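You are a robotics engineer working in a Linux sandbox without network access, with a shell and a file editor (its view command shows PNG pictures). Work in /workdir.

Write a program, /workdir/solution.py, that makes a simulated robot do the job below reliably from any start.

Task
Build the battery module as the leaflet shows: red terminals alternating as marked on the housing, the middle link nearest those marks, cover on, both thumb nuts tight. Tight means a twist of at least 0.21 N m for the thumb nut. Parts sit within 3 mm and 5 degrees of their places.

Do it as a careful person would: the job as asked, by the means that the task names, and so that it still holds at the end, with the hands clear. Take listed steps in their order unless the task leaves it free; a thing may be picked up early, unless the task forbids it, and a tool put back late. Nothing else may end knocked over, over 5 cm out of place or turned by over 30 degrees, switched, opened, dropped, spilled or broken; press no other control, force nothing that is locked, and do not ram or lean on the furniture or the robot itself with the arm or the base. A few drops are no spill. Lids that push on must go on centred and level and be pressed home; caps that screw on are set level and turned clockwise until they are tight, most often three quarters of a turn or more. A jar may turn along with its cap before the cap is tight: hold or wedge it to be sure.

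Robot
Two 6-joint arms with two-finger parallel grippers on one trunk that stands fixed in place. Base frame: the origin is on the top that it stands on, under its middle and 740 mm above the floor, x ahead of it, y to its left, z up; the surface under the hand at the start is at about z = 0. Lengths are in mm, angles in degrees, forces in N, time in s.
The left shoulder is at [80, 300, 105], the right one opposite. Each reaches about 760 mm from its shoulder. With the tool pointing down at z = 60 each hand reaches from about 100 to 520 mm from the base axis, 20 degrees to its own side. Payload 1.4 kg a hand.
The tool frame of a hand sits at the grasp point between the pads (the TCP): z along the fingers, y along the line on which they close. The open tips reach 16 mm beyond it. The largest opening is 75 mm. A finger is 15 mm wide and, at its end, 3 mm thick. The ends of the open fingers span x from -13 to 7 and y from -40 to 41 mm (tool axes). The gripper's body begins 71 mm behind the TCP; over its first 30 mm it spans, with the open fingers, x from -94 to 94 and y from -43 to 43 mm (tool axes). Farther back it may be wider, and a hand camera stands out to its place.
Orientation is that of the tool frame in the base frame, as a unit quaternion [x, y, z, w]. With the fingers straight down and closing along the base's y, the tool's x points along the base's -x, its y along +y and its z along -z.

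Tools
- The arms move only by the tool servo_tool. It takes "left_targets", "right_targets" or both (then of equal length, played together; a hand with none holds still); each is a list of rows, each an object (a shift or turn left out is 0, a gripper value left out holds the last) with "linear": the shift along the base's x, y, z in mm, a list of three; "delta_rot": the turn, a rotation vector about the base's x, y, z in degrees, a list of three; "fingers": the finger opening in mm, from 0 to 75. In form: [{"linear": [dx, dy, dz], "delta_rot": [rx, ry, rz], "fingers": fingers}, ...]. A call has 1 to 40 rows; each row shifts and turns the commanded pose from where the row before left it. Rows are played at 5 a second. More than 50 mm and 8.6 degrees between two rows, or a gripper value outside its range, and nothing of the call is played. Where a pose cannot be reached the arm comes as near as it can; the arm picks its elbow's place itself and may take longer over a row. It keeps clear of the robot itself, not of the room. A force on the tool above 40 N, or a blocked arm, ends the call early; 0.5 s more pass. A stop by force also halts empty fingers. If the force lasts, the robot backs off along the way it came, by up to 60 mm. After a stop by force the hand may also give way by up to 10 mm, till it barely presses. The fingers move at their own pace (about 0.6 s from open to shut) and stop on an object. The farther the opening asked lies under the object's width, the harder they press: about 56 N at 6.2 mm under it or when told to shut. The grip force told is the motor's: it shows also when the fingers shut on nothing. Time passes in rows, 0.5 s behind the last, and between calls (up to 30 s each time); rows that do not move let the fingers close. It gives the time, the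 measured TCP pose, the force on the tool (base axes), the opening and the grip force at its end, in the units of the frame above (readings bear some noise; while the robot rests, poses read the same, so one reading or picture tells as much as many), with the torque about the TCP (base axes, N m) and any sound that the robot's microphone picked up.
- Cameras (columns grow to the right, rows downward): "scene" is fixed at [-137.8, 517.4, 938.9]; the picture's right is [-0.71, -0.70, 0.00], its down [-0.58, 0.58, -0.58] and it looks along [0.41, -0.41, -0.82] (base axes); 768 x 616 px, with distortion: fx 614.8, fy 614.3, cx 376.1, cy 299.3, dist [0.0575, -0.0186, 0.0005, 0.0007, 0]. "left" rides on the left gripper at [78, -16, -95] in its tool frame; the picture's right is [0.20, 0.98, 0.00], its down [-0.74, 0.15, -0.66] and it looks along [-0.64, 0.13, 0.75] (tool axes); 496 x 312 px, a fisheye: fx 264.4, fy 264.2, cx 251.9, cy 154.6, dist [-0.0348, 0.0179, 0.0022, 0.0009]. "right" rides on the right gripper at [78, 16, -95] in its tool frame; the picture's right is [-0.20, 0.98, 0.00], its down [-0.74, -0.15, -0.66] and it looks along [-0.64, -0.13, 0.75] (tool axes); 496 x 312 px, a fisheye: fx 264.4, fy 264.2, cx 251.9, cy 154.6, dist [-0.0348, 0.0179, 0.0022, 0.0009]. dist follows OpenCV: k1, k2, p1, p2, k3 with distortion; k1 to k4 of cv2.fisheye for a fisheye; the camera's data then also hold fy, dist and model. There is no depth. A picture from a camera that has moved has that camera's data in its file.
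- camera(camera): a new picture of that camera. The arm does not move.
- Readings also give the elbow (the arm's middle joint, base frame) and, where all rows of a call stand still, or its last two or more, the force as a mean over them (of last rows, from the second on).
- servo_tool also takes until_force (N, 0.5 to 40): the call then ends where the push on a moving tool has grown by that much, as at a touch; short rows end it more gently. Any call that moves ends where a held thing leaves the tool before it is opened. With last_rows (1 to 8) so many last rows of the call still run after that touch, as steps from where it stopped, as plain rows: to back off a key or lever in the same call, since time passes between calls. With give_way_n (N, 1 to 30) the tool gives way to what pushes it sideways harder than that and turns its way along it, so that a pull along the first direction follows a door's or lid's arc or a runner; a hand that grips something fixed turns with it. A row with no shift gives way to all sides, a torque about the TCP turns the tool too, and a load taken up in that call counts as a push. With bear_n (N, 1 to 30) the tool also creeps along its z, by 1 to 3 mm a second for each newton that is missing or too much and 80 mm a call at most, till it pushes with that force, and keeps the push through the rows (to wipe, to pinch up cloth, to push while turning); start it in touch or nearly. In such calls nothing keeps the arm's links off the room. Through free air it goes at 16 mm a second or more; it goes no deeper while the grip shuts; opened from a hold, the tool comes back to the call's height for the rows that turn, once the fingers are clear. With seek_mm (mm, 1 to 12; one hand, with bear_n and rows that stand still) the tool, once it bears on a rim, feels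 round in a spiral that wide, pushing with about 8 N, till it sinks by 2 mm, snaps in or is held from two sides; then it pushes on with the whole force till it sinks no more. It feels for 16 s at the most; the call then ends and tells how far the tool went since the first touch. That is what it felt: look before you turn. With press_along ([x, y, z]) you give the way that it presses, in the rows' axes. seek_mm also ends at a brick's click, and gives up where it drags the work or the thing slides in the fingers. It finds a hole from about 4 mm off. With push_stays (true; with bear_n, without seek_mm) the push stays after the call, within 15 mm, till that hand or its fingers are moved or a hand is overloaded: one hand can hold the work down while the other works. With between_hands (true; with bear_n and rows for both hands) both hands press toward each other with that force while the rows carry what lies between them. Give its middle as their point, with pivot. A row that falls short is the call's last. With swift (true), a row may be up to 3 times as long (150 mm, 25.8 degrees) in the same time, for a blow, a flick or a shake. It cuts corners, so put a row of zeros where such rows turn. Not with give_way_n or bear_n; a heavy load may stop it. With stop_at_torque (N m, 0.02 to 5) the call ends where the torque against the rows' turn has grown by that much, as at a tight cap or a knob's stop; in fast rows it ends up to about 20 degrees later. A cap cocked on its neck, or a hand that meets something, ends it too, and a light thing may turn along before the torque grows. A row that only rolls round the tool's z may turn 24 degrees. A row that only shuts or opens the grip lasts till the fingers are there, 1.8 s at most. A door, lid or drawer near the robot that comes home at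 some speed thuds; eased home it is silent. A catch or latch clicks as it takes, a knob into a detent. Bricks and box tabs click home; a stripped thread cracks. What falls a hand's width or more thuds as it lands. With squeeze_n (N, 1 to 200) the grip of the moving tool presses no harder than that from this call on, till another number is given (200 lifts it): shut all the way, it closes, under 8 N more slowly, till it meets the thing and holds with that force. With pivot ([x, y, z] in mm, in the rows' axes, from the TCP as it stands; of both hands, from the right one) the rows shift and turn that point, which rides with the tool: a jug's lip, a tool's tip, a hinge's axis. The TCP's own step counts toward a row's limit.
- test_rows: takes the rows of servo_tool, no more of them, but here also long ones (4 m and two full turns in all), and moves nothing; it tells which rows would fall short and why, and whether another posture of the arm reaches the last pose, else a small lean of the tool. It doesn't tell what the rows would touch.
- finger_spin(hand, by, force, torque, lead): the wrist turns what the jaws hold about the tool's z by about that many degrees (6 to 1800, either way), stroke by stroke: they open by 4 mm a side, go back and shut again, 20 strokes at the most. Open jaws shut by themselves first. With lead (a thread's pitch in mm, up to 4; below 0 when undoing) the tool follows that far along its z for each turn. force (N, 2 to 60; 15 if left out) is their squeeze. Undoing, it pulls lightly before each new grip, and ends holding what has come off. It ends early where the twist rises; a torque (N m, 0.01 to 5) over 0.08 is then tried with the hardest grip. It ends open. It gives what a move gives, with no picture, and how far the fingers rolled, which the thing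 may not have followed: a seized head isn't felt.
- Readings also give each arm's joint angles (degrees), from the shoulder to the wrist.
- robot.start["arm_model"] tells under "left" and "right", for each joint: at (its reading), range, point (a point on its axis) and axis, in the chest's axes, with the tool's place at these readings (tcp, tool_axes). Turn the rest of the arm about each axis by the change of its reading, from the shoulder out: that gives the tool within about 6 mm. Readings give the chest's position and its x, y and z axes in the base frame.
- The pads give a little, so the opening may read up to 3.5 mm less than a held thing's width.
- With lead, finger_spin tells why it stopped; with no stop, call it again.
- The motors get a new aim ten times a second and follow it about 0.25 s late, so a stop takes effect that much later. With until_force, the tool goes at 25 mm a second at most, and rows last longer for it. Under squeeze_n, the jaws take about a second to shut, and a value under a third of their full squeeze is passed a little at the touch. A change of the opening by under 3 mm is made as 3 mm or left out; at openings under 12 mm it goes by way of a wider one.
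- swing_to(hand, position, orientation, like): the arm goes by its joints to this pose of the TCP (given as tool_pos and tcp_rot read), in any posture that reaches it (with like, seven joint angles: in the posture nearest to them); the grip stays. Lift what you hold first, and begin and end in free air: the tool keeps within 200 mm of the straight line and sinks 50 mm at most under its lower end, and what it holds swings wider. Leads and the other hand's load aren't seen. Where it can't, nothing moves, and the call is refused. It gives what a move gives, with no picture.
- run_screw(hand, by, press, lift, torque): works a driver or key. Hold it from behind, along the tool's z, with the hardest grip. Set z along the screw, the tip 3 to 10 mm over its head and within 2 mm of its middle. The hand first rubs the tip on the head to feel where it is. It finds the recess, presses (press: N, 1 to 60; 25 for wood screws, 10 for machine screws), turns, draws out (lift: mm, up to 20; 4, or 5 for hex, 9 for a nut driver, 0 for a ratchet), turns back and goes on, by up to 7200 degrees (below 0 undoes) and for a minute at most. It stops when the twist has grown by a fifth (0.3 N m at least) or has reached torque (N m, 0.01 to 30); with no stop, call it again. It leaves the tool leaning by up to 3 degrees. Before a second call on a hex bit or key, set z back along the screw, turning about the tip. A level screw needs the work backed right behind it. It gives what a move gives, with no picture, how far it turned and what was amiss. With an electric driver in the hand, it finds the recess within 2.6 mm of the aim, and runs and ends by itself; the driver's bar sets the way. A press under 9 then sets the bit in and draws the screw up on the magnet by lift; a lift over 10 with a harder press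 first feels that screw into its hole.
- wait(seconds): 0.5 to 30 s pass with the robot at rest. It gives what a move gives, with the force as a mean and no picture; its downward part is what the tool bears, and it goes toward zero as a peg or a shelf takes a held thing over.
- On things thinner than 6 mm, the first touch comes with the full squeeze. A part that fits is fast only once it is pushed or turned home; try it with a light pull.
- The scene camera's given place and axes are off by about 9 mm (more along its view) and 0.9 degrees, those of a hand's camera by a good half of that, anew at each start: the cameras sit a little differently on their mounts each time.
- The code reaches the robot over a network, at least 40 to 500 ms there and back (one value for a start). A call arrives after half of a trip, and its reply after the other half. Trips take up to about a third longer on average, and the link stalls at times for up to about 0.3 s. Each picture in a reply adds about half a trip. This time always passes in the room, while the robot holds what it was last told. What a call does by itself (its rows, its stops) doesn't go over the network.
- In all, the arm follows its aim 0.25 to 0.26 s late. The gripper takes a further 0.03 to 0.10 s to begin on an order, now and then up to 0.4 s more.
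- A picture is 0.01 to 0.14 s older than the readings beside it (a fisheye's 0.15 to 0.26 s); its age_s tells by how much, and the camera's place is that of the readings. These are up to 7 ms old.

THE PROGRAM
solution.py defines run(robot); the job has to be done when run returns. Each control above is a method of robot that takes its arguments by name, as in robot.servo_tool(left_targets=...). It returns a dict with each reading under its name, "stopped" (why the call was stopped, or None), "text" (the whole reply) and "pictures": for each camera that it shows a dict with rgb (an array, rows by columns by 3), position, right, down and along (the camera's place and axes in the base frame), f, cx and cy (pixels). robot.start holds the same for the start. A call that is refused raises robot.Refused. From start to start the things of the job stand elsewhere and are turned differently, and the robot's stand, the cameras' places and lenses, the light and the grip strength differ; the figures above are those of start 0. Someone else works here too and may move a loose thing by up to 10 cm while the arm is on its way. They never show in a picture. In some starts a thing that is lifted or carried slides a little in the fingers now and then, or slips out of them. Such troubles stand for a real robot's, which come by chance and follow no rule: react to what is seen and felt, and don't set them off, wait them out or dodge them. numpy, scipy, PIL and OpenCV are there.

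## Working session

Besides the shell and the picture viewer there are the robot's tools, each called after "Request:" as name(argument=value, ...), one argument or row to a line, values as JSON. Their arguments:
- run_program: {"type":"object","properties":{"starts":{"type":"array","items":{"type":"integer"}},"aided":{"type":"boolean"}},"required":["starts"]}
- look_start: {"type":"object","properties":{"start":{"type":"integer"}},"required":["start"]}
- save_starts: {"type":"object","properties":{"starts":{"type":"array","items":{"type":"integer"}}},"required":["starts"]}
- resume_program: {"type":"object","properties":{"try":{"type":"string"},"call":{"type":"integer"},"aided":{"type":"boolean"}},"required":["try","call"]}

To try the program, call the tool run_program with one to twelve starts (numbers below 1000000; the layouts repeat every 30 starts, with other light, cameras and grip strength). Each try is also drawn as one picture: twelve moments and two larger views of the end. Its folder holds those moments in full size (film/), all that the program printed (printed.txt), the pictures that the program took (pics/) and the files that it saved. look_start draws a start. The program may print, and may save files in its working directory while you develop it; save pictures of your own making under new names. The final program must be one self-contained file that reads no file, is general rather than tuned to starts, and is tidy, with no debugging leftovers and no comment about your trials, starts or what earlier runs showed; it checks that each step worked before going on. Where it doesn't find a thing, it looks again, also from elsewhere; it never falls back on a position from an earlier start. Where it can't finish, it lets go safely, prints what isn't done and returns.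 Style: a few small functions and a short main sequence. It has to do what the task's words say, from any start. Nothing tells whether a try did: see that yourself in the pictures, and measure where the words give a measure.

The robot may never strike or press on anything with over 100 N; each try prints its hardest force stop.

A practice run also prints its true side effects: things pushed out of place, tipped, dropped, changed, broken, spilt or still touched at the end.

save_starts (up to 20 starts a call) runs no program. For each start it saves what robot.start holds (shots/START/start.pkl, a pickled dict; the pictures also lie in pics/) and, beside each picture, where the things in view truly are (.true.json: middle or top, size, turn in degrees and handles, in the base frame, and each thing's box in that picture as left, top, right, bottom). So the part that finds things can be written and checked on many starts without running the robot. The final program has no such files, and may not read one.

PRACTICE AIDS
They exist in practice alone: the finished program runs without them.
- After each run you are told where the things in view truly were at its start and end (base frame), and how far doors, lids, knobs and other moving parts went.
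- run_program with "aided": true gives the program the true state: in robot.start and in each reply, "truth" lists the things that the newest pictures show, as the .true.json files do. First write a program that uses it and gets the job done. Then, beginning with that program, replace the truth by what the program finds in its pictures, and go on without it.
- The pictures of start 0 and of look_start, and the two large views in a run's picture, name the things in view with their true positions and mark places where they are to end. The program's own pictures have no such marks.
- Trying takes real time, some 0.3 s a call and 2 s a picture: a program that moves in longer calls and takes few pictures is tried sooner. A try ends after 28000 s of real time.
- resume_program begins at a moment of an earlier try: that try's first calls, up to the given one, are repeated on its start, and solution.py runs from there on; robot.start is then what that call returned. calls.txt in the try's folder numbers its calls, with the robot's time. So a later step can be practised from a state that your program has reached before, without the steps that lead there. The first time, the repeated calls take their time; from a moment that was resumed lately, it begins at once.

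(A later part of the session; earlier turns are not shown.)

```bash
cd /workdir; cat src/d_view.py src/e_arm.py
```

```text
# ---------------------------------------------------------------- pictures

# Middle and half width of the hue, then the ranges of saturation and of value.
COLOURS = {
    TABLE: (143, 35, .13, .5, .15, 2), STEEL: (0, 999, -1, .18, .25, 2), BLACK: (0, 999, -1, .5, -1, .32),
    AMBER: (37, 8, .6, 2, .3, 2), RED: (0, 11, .4, 2, .2, 2), BLUE: (214, 20, .45, 2, .1, 2),
    TAN: (42, 14, .2, .53, .12, 2), ORANGE: (18, 10, .58, 2, .2, 2), COPPER: (26, 18, .24, 2, .15, 2),
    BRASS: (60, 30, .35, .75, .1, 2), YELLOW: (49, 10, .46, 2, .35, 2), PAPER: (0, 999, -1, .22, .55, 9)}
TABLE_GREEN = np.array([.375, .49, .42])


def balance(rgb, gain):
    """The gain that gives the mat its true green, or the given gain if too little of the mat shows."""
    pixels = cv2.blur(rgb, (3, 3))[::4, ::4].reshape(-1, 3).astype(np.float32)
    red, green, blue = pixels.T
    mat = pixels[(green > 1.18 * red) & (green > 1.02 * blue) & (green > 30)]
    return TABLE_GREEN / np.median(mat, 0) if len(mat) > 400 else gain


def colour_maps(image):
    """For each colour, how well each pixel has it."""
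    def ramp(x):
        return np.clip(x + .5, 0, 1)

    hue, sat, val = cv2.split(cv2.cvtColor(cv2.GaussianBlur(image, (0, 0), .8), cv2.COLOR_RGB2HSV))
    maps = np.full((OTHER + 1,) + hue.shape, .5, np.float32)
    for colour, (middle, spread, sat_low, sat_high, val_low, val_high) in COLOURS.items():
        maps[colour] = (ramp((spread - abs((hue - middle + 180) % 360 - 180)) / 8)
                        * ramp((sat - sat_low) / .12) * ramp((sat_high - sat) / .12)
                        * ramp((val - val_low) / .1) * ramp((val_high - val) / .1))
    return maps


def sample(image, pixels):
    pixels = pixels.astype(np.float32)
    return cv2.remap(image, pixels[..., 0], pixels[..., 1], cv2.INTER_LINEAR, borderMode=cv2.BORDER_REPLICATE)


class View:
    """A picture with its lens, the camera's pose and what of the robot stood in front of it."""

    def __init__(self, picture, arm=None):
        self.arm, self.postures, self.blockers = arm, {}, []
        self.gain = balance(picture['rgb'], arm.lens.gain if arm else 1 / 255)
        self.image = (picture['rgb'] * self.gain).astype(np.float32)
        self.maps = colour_maps(self.image)
        self.size = np.array(self.image.shape[1::-1])
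        self.fisheye = picture['model'] == 'fisheye'
        self.dist = np.array(picture['dist'], float)
        self.focal = np.array([picture['f'], picture['fy']])
        self.centre = np.array([picture['cx'], picture['cy']])
        axes = np.column_stack([picture['right'], picture['down'], picture['along']])
        self.pose = frame(picture['position'], Rotation.from_matrix(axes).as_matrix())

    def project(self, points):
        """The pixels of points in the camera's frame."""
        x, y, z = np.moveaxis(points, -1, 0)
        k = self.dist
        if self.fisheye:
            radius = np.hypot(x, y) + 1e-9
            angle = np.arctan2(radius, z)
            scale = angle * np.polyval([*k[3::-1], 1], angle ** 2) / radius
            return np.stack([x * scale, y * scale], -1) * self.focal + self.centre
        x, y = x / np.maximum(z, 1e-3), y / np.maximum(z, 1e-3)
        square = np.minimum(x * x + y * y, 3)
        scale = np.polyval([k[4], k[1], k[0], 1], square) + 2 * k[2] * y + 2 * k[3] * x
        return np.stack([x * scale + k[3] * square, y * scale + k[2] * square], -1) * self.focal + self.centre

    def rays(self, pixels):
        """Unit rays through the pixels, in the camera's frame."""
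        flat = (np.reshape(pixels, (-1, 1, 2)) - self.centre) / self.focal
        undistort = cv2.fisheye.undistortPoints if self.fisheye else cv2.undistortPoints
        flat = undistort(flat, np.eye(3), self.dist)[:, 0]
        return unit(np.c_[flat, np.ones(len(flat))])

    def covers(self, points):
        pixels = self.project(points)
        return ((pixels > 3) & (pixels < self.size - 4)).all(-1) & (points[..., 2] > 15)

    def cast(self, rays, things):
        """Depth and colour of what the rays meet first among the things and the robot."""
        depths, colours = np.full(len(rays), np.inf), np.full(len(rays), TABLE)
        for model, pose in self.blockers + [(thing.model, inv(self.pose) @ thing.pose) for thing in things]:
            near = np.flatnonzero(norm(np.cross(rays, carry(pose, model.middle)), axis=1) < model.radius)
            if len(near):
                depth, colour = model.cast(pose, rays[near])
                colours[near] = np.where(depth < depths[near], colour, colours[near])
                depths[near] = np.minimum(depth, depths[near])
        return depths, colours

    def depths(self, things):
        """The depth of the nearest thing round every sixth pixel."""
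        grid = np.stack(np.meshgrid(*(np.arange(0, side + 6, 6.) for side in self.size)), -1)
        depths = self.cast(self.rays(grid), things)[0].reshape(grid.shape[:2])
        return cv2.erode(np.minimum(depths, 1e4).astype(np.float32), np.ones((3, 3)))

    def sees(self, points, things):
        """The pixels of points in the room, and whether the view of each is free."""
        points = carry(inv(self.pose), points)
        pixels = self.project(points)
        return pixels, self.covers(points) & (sample(self.depths(things), pixels / 6) > norm(points, axis=-1) - 10)


class Outline:
    """Points along the visible colour borders of a thing, with their pixels and outward normals."""

    def __init__(self, view, thing, scene, spacing=4):
        self.view, pose = view, inv(view.pose) @ thing.pose
        starts, ends, left, right = thing.model.edges.transpose(1, 0, 2)
        sight = starts - inv(pose)[:3, 3]
        rims = np.flatnonzero(((left * sight).sum(1) < 0) != ((right * sight).sum(1) < 0))
        lengths = norm(view.project(carry(pose, starts[rims])) - view.project(carry(pose, ends[rims])), axis=1)
        counts = np.clip(np.round(lengths / spacing), lengths > 1.2, 60).astype(int)
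        edge = np.repeat(rims, counts)
        share = np.concatenate([(np.arange(count) + .5) / count for count in counts] + [[]])
        local = starts[edge] + (ends - starts)[edge] * share[:, None]
        points, colours = carry(pose, local), thing.model.edge_colours[edge]
        along = unit((ends - starts)[edge]) @ pose[:3, :3].T
        outward = np.cross(points, along)
        outward = unit(outward * (outward * ((left + right)[edge] @ pose[:3, :3].T)).sum(1, keepdims=True))
        rays = unit(unit(points) + np.multiply.outer([0, 1.6, -1.6], outward) / view.focal[0])
        depths, met = (found.reshape(3, -1) for found in view.cast(rays.reshape(-1, 3), scene))
        depths = depths - norm(points, axis=1)
        keep = view.covers(points) & (depths[0] > -.7) & (depths[1] > -12) & (colours != BULK)
        keep &= (met[1] != colours) & (met[2] == colours) & ((met[1] != BULK) | (depths[1] > 20))
        self.edge, self.share = edge[keep], share[keep]
        self.worth = 1.5 / (1 + np.bincount(self.edge)[self.edge] / 4)
        self.local, self.points, self.colours = local[keep], points[keep], colours[keep]
        self.pixels = view.project(self.points)
        self.tangents = unit(view.project(self.points + .05 * along[keep]) - self.pixels)
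        normals = self.tangents[:, ::-1] * (-1, 1)
        away = view.project(self.points + .05 * outward[keep]) - self.pixels
        self.normals = normals * np.sign((normals * away).sum(1, keepdims=True))

    def gaps(self, reach):
        """How far outward the picture's edge lies from each point (pixels), and how sure that is."""
        steps = np.arange(-reach - 3, reach + 3.1, .5)
        lines = self.pixels[:, None] + steps[:, None] * self.normals[:, None]
        profile = sum(sample(self.view.image, lines + k * self.tangents[:, None]) for k in (-1, 0, 1)) / 3
        slope = norm(profile[:, 2:] - profile[:, :-2], axis=2)
        before, here, after = slope[:, 4:-6], slope[:, 5:-5], slope[:, 6:-4]
        own = np.zeros(lines.shape[:2])
        for colour in set(self.colours):
            own[self.colours == colour] = sample(self.view.maps[colour], lines[self.colours == colour])
        match, steps = own[:, 2:-10] * (1 - own[:, 10:-2]), steps[6:-6]
        score = ((here >= before) & (here >= after)) * np.minimum(here / .05, 1) ** 2 * here ** .5
        score *= (match + .03) * np.exp(-.5 * (steps / reach) ** 2)
        best = np.arange(len(score)), score.argmax(1)
        gaps = steps[best[1]] + .25 * (before - after)[best] / np.minimum((before + after - 2 * here)[best], -1e-6)
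        weights = np.minimum(here[best] / .06, 1) * np.minimum(2 * match[best] + .1, 1) * (score[best] > 0)
        return gaps * (weights > 0), weights

    def contrast(self, pose):
        """For an array of poses of the thing: how many points have its colour inside and not outside."""
        pixels, total = self.view.project(carry(inv(self.view.pose) @ pose, self.local)), np.zeros(len(pose))
        for colour, step in itertools.product(set(self.colours), (-3.5, -1.5, 1.5, 3.5)):
            spots = (pixels + step * self.normals)[:, self.colours == colour]
            total -= np.sign(step) * sample(self.view.maps[colour], spots).sum(1) * (.15 if colour == STEEL else .5)
        return total

    def slopes(self, thing):
        """How far the points move outward (pixels) for small steps of the camera and of the thing."""
        moved = self.view.project(self.points + .01 * np.eye(3)[:, None]) - self.pixels
        push = (moved * self.normals).sum(2).T / .01
        own = push @ (inv(self.view.pose) @ thing.pose)[:3, :3]
        return (-np.c_[push, np.radians(np.cross(self.points, push))],
                np.c_[own, np.radians(np.cross(self.local, own))])


def fit(views, things, scene, doubts, reaches=(8, 6, 4, 3, 2)):
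    """Moves cameras and things, as far as their doubts allow, till outlines and edges agree.

    Returns for each pair of view and thing how many outline points agree and how many there are.
    """
    items = list(views) + list(things)
    starts = [item.pose for item in items]
    stiffness = np.concatenate([np.maximum(doubts.get(item, np.zeros(6)), 1e-3) ** -2. for item in items])
    for reach in reaches:
        rows, spans = [np.zeros((0, 6 * len(items) + 3))], {}
        for view, thing in itertools.product(views, things):
            outline = Outline(view, thing, scene)
            first = sum(map(len, rows))
            spans[view, thing] = slice(first, first + len(outline.points))
            if len(outline.points):
                slopes = np.zeros((len(outline.points), len(items), 6))
                slopes[:, items.index(view)], slopes[:, items.index(thing)] = outline.slopes(thing)
                rows.append(np.column_stack([slopes.reshape(len(slopes), -1), *outline.gaps(reach), outline.worth]))
        rows = np.vstack(rows)
        slopes, (gaps, weights, worth) = rows[:, :-3], rows[:, -3:].T
        moved = np.concatenate([to_step(inv(start) @ item.pose) for start, item in zip(starts, items)])
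        misses = gaps
        for scale in reach / np.array([1, 1.5, 2, 2.5, 2.5]):
            pull = slopes.T * (2 * worth * weights / (1 + (misses / scale) ** 2) ** 2)
            steps = np.linalg.solve(pull @ slopes + np.diag(stiffness), pull @ gaps - stiffness * moved)
            misses = gaps - slopes @ steps
        for item, step in zip(items, steps.reshape(-1, 6)):
            item.pose = item.pose @ to_pose(step)
    good = weights * (abs(misses) < 1)
    return {pair: (good[span].sum(), len(good[span])) for pair, span in spans.items()}


def scan(views, thing, scene, reach, turns, count=13, plane=None):
    """Shifts and turns the thing, on the bench or in this frame's plane, to where its colours show best."""
    plane = shift(*thing.pose[:3, 3]) if plane is None else plane
    steps = np.linspace(-reach, reach, count)
    shifts = np.array([plane @ shift(x, y) @ inv(plane) for x in steps for y in steps])
    start, best = thing.pose, (-np.inf, None)
    for angle in turns:
        thing.pose = plane @ turn(2, angle) @ inv(plane) @ start
        poses = shifts @ thing.pose
        scores = sum(Outline(view, thing, scene + [thing], 5).contrast(poses) for view in views)
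        best = max(best, (scores.max(), poses[scores.argmax()]), key=lambda pair: pair[0])
    thing.pose = best[1]


def swivel(view, thing, scene, reach=6):
    """Turns a camera whose aim is only roughly known till the thing's colours show best."""
    steps = np.linspace(-reach, reach, 25)
    sight = unit((inv(view.pose) @ thing.pose)[:3, 3])
    across = unit(np.cross(sight, (0, 1, 0)))
    spins = np.array(list(itertools.product(steps, steps, steps[2::5]))) @ [across, np.cross(sight, across), sight]
    cameras = np.tile(view.pose, (len(spins), 1, 1))
    cameras[:, :3, :3] = view.pose[:3, :3] @ Rotation.from_rotvec(spins, degrees=True).as_matrix()
    scores = Outline(view, thing, scene, 7).contrast(view.pose @ inv(cameras) @ thing.pose)
    view.pose = cameras[scores.argmax()]


# ---------------------------------------------------------------- arms

JOINTS = [((0, 0, 0), 2), ((20, 0, 0), 1), ((0, 0, 264), 1), ((-60, 0, 245), 1), ((0, 0, 74), 0), ((0, 0, 0), 2)]
TOOL = shift(44, 0, 166.3)
LIMITS = np.array([[-140, -88, 16, -88, -88, -118], [140, 118, 175, 88, 88, 118]])
FRICTION = np.array([.42, .85, .9, .68, .6, .52])
# How far the base, the joints' zeros and the tool may be from where the readings have them.
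ARM_DOUBT = np.array([15, 15, 8, 1, 1.5, 2.5, 1, 2, 2, 3, 3, 3, 1.5, 1.5, 1.5, .5, .5, .5])


def chain(angles):
    """The frames of the six joints and of the tool, from the shoulder."""
    frames = [np.eye(4)]
    for (offset, axis), angle in zip(JOINTS, np.moveaxis(angles, -1, 0)):
        frames.append(frames[-1] @ shift(*offset) @ turn(axis, angle))
    return frames[1:] + [frames[-1] @ TOOL]


def unchain(pose):
    """The joint angles for tool poses seen from the shoulder; nan where they are too far."""
    x, y, z = np.moveaxis((pose @ inv(TOOL))[..., :3, 3], -1, 0)
    bearing = np.arctan2(y, x)
    axes = turn(2, -np.degrees(bearing)) @ pose
    pitch = np.arctan2(axes[..., 0, 2], axes[..., 2, 2]) % (2 * np.pi)
    out, up = np.hypot(x, y) - 20 - 74 * np.sin(pitch), z - 74 * np.cos(pitch)
    upper, fore = 264, np.hypot(60, 245)
    cosine = (out ** 2 + up ** 2 - upper ** 2 - fore ** 2) / (2 * upper * fore)
    bend = np.arccos(np.where(abs(cosine) < 1, cosine, np.nan))
    shoulder = np.arctan2(out, up) - np.arctan2(fore * np.sin(bend), upper + fore * cosine)
    elbow = bend + np.arctan2(60, 245)
    return np.degrees(np.stack([bearing, shoulder, elbow, pitch - shoulder - elbow, np.arcsin(-axes[..., 1, 2]),
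                                np.arctan2(axes[..., 1, 0], axes[..., 1, 1])], -1))


def slack(angles):
    """Degrees left to the nearest joint limit."""
    return np.nan_to_num(np.minimum(angles - LIMITS[0], LIMITS[1] - angles).min(-1), nan=-99)


def aim(heading, tilt):
    """The tool pointing down, then tilted so that the fingers lead toward the heading."""
    return turn(2, heading) @ turn(1, 180 - tilt)


def ease(count):
    """Shares of a way that start and end slowly."""
    return .5 - .5 * np.cos(np.linspace(0, np.pi, count + 1))


class Arm:
    """One arm: its calibration, its readings and moves that allow for its joints' friction."""

    def __init__(self, robot, side):
        self.robot, self.side, self.sign = robot, side, 1 if side == 'left' else -1
        self.base = shift(60, 300 * self.sign, 105)
        self.errors, self.sightings, self.places = np.zeros(18), [], []
        self.drift = np.eye(4)
        self.bias, self.load, self.grip, self.other = np.zeros(6), None, None, None
        self.read(robot.start)
        self.command = self.reading
        self.lens = View(robot.start['pictures'][side])
        self.mount = inv(self.reading) @ self.lens.pose

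    def read(self, reply):
        """Takes the joint readings, sharpened by the finer reading of the tool's place."""
        joints = np.delete(reply[self.side + '_joint angles'], 2) - np.array([0, 0, 0, 0, 90, 0])
        joints[[0, 4, 5]] *= -self.sign
        places = (self.base @ chain(joints + np.vstack([np.zeros(6), .1 * np.eye(6)]))[-1])[:, :3, 3]
        slopes, miss = (places[1:] - places[0]) / .1, reply[self.side + '_tool_pos'] - places[0]
        self.angles = joints + np.linalg.solve(slopes @ slopes.T + 10 * np.eye(6), slopes @ miss)
        self.reply, self.reading = reply, self.base @ chain(self.angles)[-1]
        self.opening = reply[self.side + '_grip_width']
        if self.load:
            self.load.pose = self.tool() @ self.grip

    def frames(self, angles, errors=None):
        """The true frames of the joints and the tool at these readings."""
        base, zeros, tool = (self.errors if errors is None else errors).reshape(3, 6)
        shoulder = self.drift @ self.base @ to_pose(base)
        frames = [shoulder @ pose for pose in chain(angles + zeros)]
        return frames[:-1] + [frames[-1] @ to_pose(tool)]

    def tool(self, angles=None):
        return self.frames(self.angles if angles is None else angles)[-1]

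    def solve(self, pose):
        base, zeros, tool = self.errors.reshape(3, 6)
        return unchain(inv(self.drift @ self.base @ to_pose(base)) @ pose @ inv(to_pose(tool))) - zeros

    def anchor(self, view=None):
        """Takes what a fitted view tells of the hand's true pose, for small moves; no view forgets it."""
        self.drift = view.pose @ inv(self.tool() @ self.mount) @ self.drift if view else np.eye(4)

    def pieces(self, angles, opening):
        """The arm's models with their poses: links from the base on, gripper, camera, fingers."""
        *joints, tool = self.frames(angles)
        return (list(zip(LINKS, joints)) + [(GRIPPER, tool), (CAMERA, tool @ self.mount)]
                + [(FINGERS[sign], tool @ shift(y=sign * opening / 2)) for sign in BOTH])

    def body(self, angles=None):
        pieces = self.pieces(self.angles if angles is None else angles, self.opening)
        return [Thing('arm', pose, model) for model, pose in pieces]

    def calibrate(self):
        """Fits the arm's errors to its sightings: joint readings, true camera pose and landmark."""
        angles, seen, marks = (np.array(column) for column in zip(*self.sightings))

        def misses(errors):
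            cameras = self.frames(angles, errors)[-1] @ self.mount
            return to_step(inv(marks) @ cameras @ inv(seen) @ marks) / (1, 1, 1, .3, .3, .3)

        for scale in (50, 10, 4, 2, 2, 2):
            now = misses(self.errors)
            slopes = np.array([(misses(self.errors + step / 100) - now).ravel() for step in np.diag(ARM_DOUBT)]) * 100
            pull = slopes / np.repeat(1 + (now ** 2).mean(1) / scale ** 2, 6)
            steps = np.linalg.solve(pull @ slopes.T + np.eye(len(pull)), pull @ now.ravel() + self.errors / ARM_DOUBT)
            self.errors = self.errors - steps * ARM_DOUBT

    def play(self, path, **options):
        """Commands these joint angles, one row each, or more where a row would be too long."""
        rows = []
        for goal in self.base @ chain(np.clip(path + self.bias, LIMITS[0] + .5, LIMITS[1] - .5))[-1]:
            step = np.r_[goal[:3, 3] - self.command[:3, 3], to_step(goal @ inv(self.command))[3:]]
            count = int(max(norm(step[:3]) / 48, norm(step[3:]) / 8.2)) + 1
            rows += [{'linear': list(step[:3] / count), 'delta_rot': list(step[3:] / count)}] * count
            self.command = goal
        for first in range(0, len(rows), 40):
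            self.send(rows[first:first + 40], **options)

    def send(self, rows, **options):
        reply = self.robot.servo_tool(**{self.side + '_targets': rows}, **options)
        self.read(reply)
        self.other.read(reply)
        if reply['stopped'] or any('out of reach' in name for name in reply):
            self.command = self.reading
            raise Trouble(reply['stopped'] or 'a move fell short')

    def follow(self, path, shake=0, touching=False, **options):
        """Moves along a path of joint angles, each joint led by its friction.

        A fading shake of that many rows at the end frees the joints, so that they rest where they
        are told. Unless the tool is touching something, what is then missing is learnt as sag.
        """
        path = np.array(path)
        if slack(path).min() < 0:
            raise Trouble('a move is out of reach')
        speeds = np.gradient(path, axis=0)
        speeds *= np.ptp(path, axis=0).max() / (abs(speeds).max(1, keepdims=True) + 1e-9)
        led = path + FRICTION * np.clip(speeds / .3, -1, 1)
        waves = np.linspace(2.1, .7, shake) * (-1) ** np.arange(shake)
        rest = path[-1] + np.outer(np.r_[waves, 0], FRICTION * (1, 1, -1, 1, 1, 1)) if shake else led[-1]
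        self.play(np.vstack([led, rest]), **options)
        if not touching:
            self.bias += (.7 if shake else .5) * np.clip(path[-1] - self.angles, -3, 3)

    def sweep(self, *stops):
        """The path from here through these joint angles, at travelling speed."""
        corners = np.array([self.angles, *stops])
        moves = norm(np.diff(self.tool(corners)[:, :3, 3], axis=0), axis=1) / 42
        turns = abs(np.diff(corners, axis=0)).max(1) / 8
        times = np.r_[0, np.cumsum(np.maximum(moves, turns) + 1e-6)]
        moments = ease(int(times[-1] * 1.4) + 2) * times[-1]
        return np.column_stack([np.interp(moments, times, column) for column in corners.T])

    def line(self, goal, pace=10):
        """The path that takes the tool straight to the goal, by about that many mm a row."""
        start = self.tool()
        step = to_step(inv(start) @ goal)
        count = int(max(norm(step[:3]) / pace, norm(step[3:]) / 4)) + 1
        return self.solve(np.array([blend(start, goal, share) for share in ease(count)]))

    def settle(self, goal, within=1.2):
        """Goes straight to the goal and corrects till the tool is there; its height matters less."""
        for _ in range(4):
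            miss = (goal - self.tool())[:3, 3] * (1, 1, .5)
            if norm(miss) < within and apart(goal, self.tool())[1] < .3 + within / 2:
                break
            self.follow(self.line(goal), shake=12)

    def set_fingers(self, opening, squeeze=200):
        self.send([{'fingers': opening}, {}], squeeze_n=squeeze)
```

```bash
cd /workdir; cat src/f_plan.py src/g_find.py
```

```text
# ---------------------------------------------------------------- planning

RANDOM = np.random.default_rng(0)
PINCH, STANDOFF = 7, 60
# Height of the pinch, headings, width, opening for the approach, and how far over its seat it is let go.
GRASPS = {
    'separator': [(72, (90, 270), 4, 24, 0)],
    'cell': [(87, (90, 270), 26, 48, 17), (87, (90, 270), 26, 48, 0), (84, (0, 180), 56, 75, 0)],
    'link': [(11, (0, 180), 17, 36, 0), (12, (90, 270), 17, 36, 0)],
    'cover': [(15, (0, 180), 12, 40, 0), (15, (90, 270), 60, 75, 0)],
    'nut': [(10.5, range(0, 360, 15), 28, 50, 0)]}
# The turn after which a part looks the same, and the heights over its seat at which it is lined up.
PERIOD = {'separator': 180, 'cell': 360, 'link': 180, 'cover': 180, 'nut': 15}
STAGES = {'separator': [48], 'cell': [106, 48], 'link': [18], 'cover': [24], 'nut': [21]}
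Hold = namedtuple('Hold', 'key pose width opening drop cost')
Move = namedtuple('Move', 'score arm thing hold goal')


def gap(points, things, far=40):
    """The distance from each point to the nearest of the things, up to far."""
    gaps, low, high = np.full(len(points), float(far)), points.min(0), points.max(0)
    for thing in things:
        middle = carry(thing.pose, thing.model.middle)
        if norm(middle - np.clip(middle, low, high)) < thing.model.radius + far:
            local = carry(inv(thing.pose), points)
            x, y, z = (abs(local - thing.model.middle) < thing.model.high - thing.model.middle + far).T
            near = np.flatnonzero(x & y & z)
            if len(near):
                gaps[near] = np.minimum(gaps[near], thing.model.distance(local[near]))
    return gaps


def clearance(arm, path, things, opening, load=None):
    """For each posture: the room left round the arm and its load, and the hand's height over the bench."""
    pieces = arm.pieces(path, opening) + ([(load.model, arm.tool(path) @ arm.grip)] if load else [])
    skins = [carry(pose, model.skin) for model, pose in pieces[1:]]
    points, hand = np.concatenate(skins, 1), np.concatenate(skins[4:], 1)
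    margins = np.concatenate([np.full(len(model.skin), model.margin) for model, _ in pieces[1:]])
    gaps = np.minimum(gap(points.reshape(-1, 3), things).reshape(len(path), -1), points[..., 2] + 2)
    room = (gaps - margins).min(1)
    for model, pose in pieces[:2]:
        local = carry(inv(pose), hand[:, ::3]).reshape(-1, 3)
        room = np.minimum(room, model.distance(local).reshape(len(path), -1).min(1) - model.margin)
    return room, hand[..., 2].min(1)


def route(arm, goal, things):
    """A path to these joint angles that stays high and clear of the things."""
    def judge(vias):
        path = arm.sweep(*vias, goal)
        fine = np.vstack([path, (path[1:] + path[:-1]) / 2])
        room, height = clearance(arm, fine, things, arm.opening, arm.load)
        ways = np.minimum(*(abs(fine - end).max(1) for end in (arm.angles, goal)))
        least = min(room[0], room[len(path) - 1])
        shortfall = np.maximum(np.minimum(least + 1.5 * ways, 22) - room, 0)
        low = np.maximum(np.minimum(height[[0, len(path) - 1]].min() + 5 * ways, 130) - height, 0)
        return len(path) + (shortfall ** 2).sum() / 10 + low.sum() / 30, room.min() > min(least - 2, 8), path

    vias = np.linspace(arm.angles, goal, 5)[[1, 3]]
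    cost, safe, path = judge(vias)
    for count in range(200):
        if safe and (cost < len(path) + 2 or count > 24):
            return path
        change = RANDOM.normal((0, -.5, -.3, 0, 0, 0), 1, (2, 6)) * (8, 12, 12, 8, 6, 10) * RANDOM.uniform(.3, 1.5)
        trial = np.clip(vias + change[RANDOM.integers(2, size=2)], LIMITS[0] + 4, LIMITS[1] - 4)
        result = judge(trial)
        if result[0] < cost:
            vias, (cost, safe, path) = trial, result
    raise Trouble(f'the {arm.side} arm finds no free way')


@functools.cache
def holds(kind):
    """All ways to pinch a part. Holds with the same key differ only by the part's symmetry."""
    return [Hold((height, heading % PERIOD[kind], tilt), shift(z=height) @ aim(heading, tilt) @ shift(z=-PINCH),
                 width, opening, drop, abs(tilt - 15) / 12 + drop / 14)
            for height, headings, width, opening, drop in GRASPS[kind]
            for heading in headings for tilt in range(-10, 80, 4)]


def stops(hold, pose, rise):
    """The tool poses for taking or leaving a part: drawn back, nearly there, there and lifted."""
    tool = shift(z=hold.drop) @ pose @ hold.pose
    return np.array([tool @ shift(z=-STANDOFF), tool @ shift(z=-20), tool, shift(z=rise) @ tool])


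def options(arms, kind, pose, things, seated=False, keys=None):
    """For each arm and key, the best hold on a part at this pose, with its score."""
    found, rise = {}, STAGES[kind][0] if seated else min(STAGES[kind][0], 40)
    for arm in arms:
        wanted = [hold for hold in holds(kind) if (seated or not hold.drop) and (keys is None or (arm, hold.key) in keys)]
        paths = arm.solve(np.reshape([stops(hold, pose, rise) for hold in wanted], (-1, 4, 4, 4)))
        for hold, path in zip(wanted, paths):
            free, best = slack(path).min(), found.get((arm, hold.key), (-np.inf,))[0]
            if free > 1.5 and -hold.cost - 12 / free > best:
                opening = hold.width + 6 if seated else hold.opening
                room = clearance(arm, path, things + arm.other.body()[:1], opening)[0].min()
                score = -hold.cost - 12 / free - 8 / (room + 1.5)
                if room > -1 and score > best:
                    found[arm, hold.key] = score, hold
    return found


def best_move(thing, takes, goal, leaves):
    """The best move of the thing to the goal, given the options at both ends, or None."""
    moves = []
    for arm, key in takes.keys() & leaves.keys():
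        (first, take), (second, leave) = takes[arm, key], leaves[arm, key]
        moves.append(Move(first + second, arm, thing, take._replace(drop=leave.drop), goal @ leave.pose @ inv(take.pose)))
    return max(moves, key=lambda move: move.score, default=None)


def free_spots(bench, kind, things, count):
    """Random poses on the bench, well away from everything, where a part can be set down."""
    spots = []
    for _ in range(40 * count):
        pose = shift(*RANDOM.uniform((120, -520), (440, 520))) @ turn(2, RANDOM.uniform(0, 360))
        points = carry(pose, MODELS[kind].skin)
        x, y, _ = carry(inv(bench.housing.pose), points).T
        bases = [arm.body()[0] for arm in bench.arms]
        if abs(x).max() < 550 and y.min() > -340 and gap(points, things, 60).min() > 45 and gap(points, bases, 120).min() > 100:
            spots.append(pose)
    return spots[:count]


def next_move(bench, kind, seats):
    """The best move of a loose part to a seat or, failing that, to a spot from which it can get there."""
    parts = bench.loose(kind)
    takes = [options(bench.arms, kind, part.pose, bench.besides(part)) for part in parts]
    leaves = [options(bench.arms, kind, seat, bench.things, seated=True) for seat in seats]
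    moves = [best_move(part, take, seat, leave) for part, take in zip(parts, takes) for seat, leave in zip(seats, leaves)]
    moves = [move for move in moves if move]
    for part, take in zip(parts, takes):
        if kind == 'separator' or any(move.score > -14 for move in moves):
            break
        for spot in free_spots(bench, kind, bench.besides(part), 30):
            there = options(bench.arms, kind, spot, bench.besides(part), keys=set(take).union(*leaves))
            first = best_move(part, take, spot, there)
            onward = [best_move(part, there, seat, leave) for seat, leave in zip(seats, leaves)]
            if first and any(onward):
                moves.append(first._replace(score=min(first.score, max(move.score for move in onward if move)) - 5))
                if moves[-1].score > -14:
                    break
    if not moves:
        raise Trouble(f'no {kind} can be brought to its place')
    return max(moves, key=lambda move: move.score)


# ---------------------------------------------------------------- finding things

GRID = np.stack(np.meshgrid(np.arange(-150, 850, 6.), np.arange(-800, 800, 6.)), -1)
# Doubts are standard deviations of a step in the thing's own frame.
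STANDING = np.array([12, 12, 0, 0, 0, 12])
ROUGH_CAMERA = np.array([12, 12, 12, 3, 3, 3])
CAMERA_DOUBT = np.array([2, 2, 2, .4, .4, .4])
# The colour and height by which things are spotted, and the turns to try.
SIGNS = {'holder': (TAN, 70, range(0, 360, 10)), 'cell': (BLUE, 45, range(0, 360, 15)),
         'cover': (YELLOW, 3, range(0, 360, 5)), 'link': (ORANGE, 11, range(0, 180, 15)), 'nut': (BRASS, 10, [0])}
MARKS = {'housing': [(100 * i, 57 * j, 0) for i in BOTH for j in BOTH] + [(128 * i, 0, 0) for i in BOTH],
         'cover': [(82 * i, 0, 0) for i in BOTH]}


def grid_at(height):
    return np.dstack([GRID, np.full(GRID.shape[:2], height)])


def vote(views, colour, height, scene):
    """For each spot of the grid: the share of views with that colour there, and how many see it."""
    total = count = 0
    for view in views:
        pixels, free = view.sees(grid_at(height), scene)
        total, count = total + free * sample(view.maps[colour], pixels), count + free
    return total / (count + .5), count


def peaks(votes, blur, marks):
    """The spots, best first, round which the blurred votes show these marks at some turn."""
    votes, match = np.log(cv2.GaussianBlur(votes, (0, 0), blur / 6) + .02), -np.inf
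    for offsets in np.round(carry(turn(2, np.arange(0, 180, 4)), marks) / 6).astype(int):
        match = np.maximum(match, np.mean([np.roll(votes, -offset[:2], (1, 0)) for offset in offsets], axis=0))
    tops = (match == cv2.dilate(match, np.ones((7, 7)))) & (match > np.log(.045))
    return GRID[tops][np.argsort(-match[tops])]


def best_views(views, thing, scene, count=3):
    """The views that show most of the thing's outline."""
    sizes = [len(Outline(view, thing, scene + [thing]).points) for view in views]
    return [views[k] for k in np.argsort(sizes)[::-1][:count] if sizes[k] > 8]


def agreement(results, item):
    """The share of outline points that agree, over the pairs of a fit with this view or thing."""
    good, count = np.sum([result for pair, result in results.items() if item in pair], axis=0)
    return good / (count + 8)


def refine(views, thing, scene, doubt=STANDING, reaches=(6, 4, 3, 2)):
    """Fits a thing to views that may each be a little off; returns its agreement."""
    views = [copy.copy(view) for view in views]
    doubts = {thing: doubt, **dict.fromkeys(views, CAMERA_DOUBT)}
    return agreement(fit(views, [thing], scene + [thing], doubts, reaches), thing)


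def spot(kind, model, views, scene, count, area):
    """Up to that many new things of a kind that the views show within an area of the grid."""
    colour, height, turns = SIGNS[kind]
    votes, found = vote(views, colour, height, scene)[0] * area, []
    for place in peaks(votes, 16 if kind == 'holder' else 5, MARKS.get(kind, [(0, 0, 0)]))[:2 * count + 4]:
        thing, known = Thing(kind, shift(*place), model), scene + [other for _, other in found]
        chosen = best_views(views, thing, known)
        if chosen and gap(shift(*place, height)[None, :3, 3], known)[0] > 8:
            scan(chosen, thing, known, 48 if kind == 'holder' else 18, turns, 17 if kind == 'holder' else 11)
            quality = refine(chosen, thing, known)
            note('spot', kind, thing.pose, quality, len(chosen))
            if quality > .37:
                found.append((quality, thing))
    return [thing for _, thing in sorted(found, key=lambda pair: -pair[0])[:count]]


def spot_housing(views):
    """The housing, known by its amber clamps, or None."""
    for place in peaks(vote(views, AMBER, 14, [])[0], 12, MARKS['housing'])[:3]:
        for view in map(copy.copy, best_views(views, Thing('housing', shift(*place) @ turn(2, -90)), [], 4)):
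            housing = Thing('housing', shift(*place))
            scan([view], housing, [], 50, range(-180, 1, 10), 13)
            scan([view], housing, [], 12, range(-6, 7, 3), 7)
            results = fit([view], [housing], [housing], {view: ROUGH_CAMERA}, (12, 10, 8, 6, 4, 3, 2))
            note('housing', housing.pose, agreement(results, view))
            if agreement(results, view) > .5:
                return housing
    return None


def spot_wall(views, housing):
    """The wall behind the bench: it stands where the green mat ends."""
    green, count = vote(views, TABLE, 0, [housing])
    behind = carry(inv(housing.pose), grid_at(0))[..., 1]
    mat = cv2.erode(((green > .5) & (count > 1)).astype(np.uint8), np.ones((3, 3))) > 0
    return Thing('wall', housing.pose @ shift(y=np.percentile(behind[mat], 99.8) + 6))


def spot_leaflet(views, housing):
    leaflet = Thing('leaflet', housing.pose @ shift(y=240))
    chosen = best_views(views, leaflet, [housing], 5)
    scan(chosen, leaflet, [housing], 130, range(-12, 13, 3), 33)
    quality = refine(chosen, leaflet, [housing])
    note('leaflet', leaflet.pose, quality)
    return leaflet if quality > .3 else None


def calibrate_mount(arm, views):
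    """Finds where the camera sits on the hand from the outline of the fingers."""
    steps = []
    for view in map(copy.copy, views):
        fingers = [Thing('finger', shift(y=sign * view.postures[arm][1] / 2), FINGERS[sign]) for sign in BOTH]
        view.pose, view.blockers = arm.mount, []
        results = fit([view], fingers, fingers, {view: np.array([5, 5, 5, .4, .4, .4])}, (24, 24, 16, 12, 8, 6, 4, 3, 2))
        steps.append((agreement(results, view), to_step(inv(arm.mount) @ view.pose)))
    best = max(quality for quality, _ in steps)
    if best < .5:
        raise Trouble(f'the {arm.side} camera does not show its fingers')
    arm.mount = arm.mount @ to_pose(np.median([step for quality, step in steps if quality > best - .1], axis=0))
```

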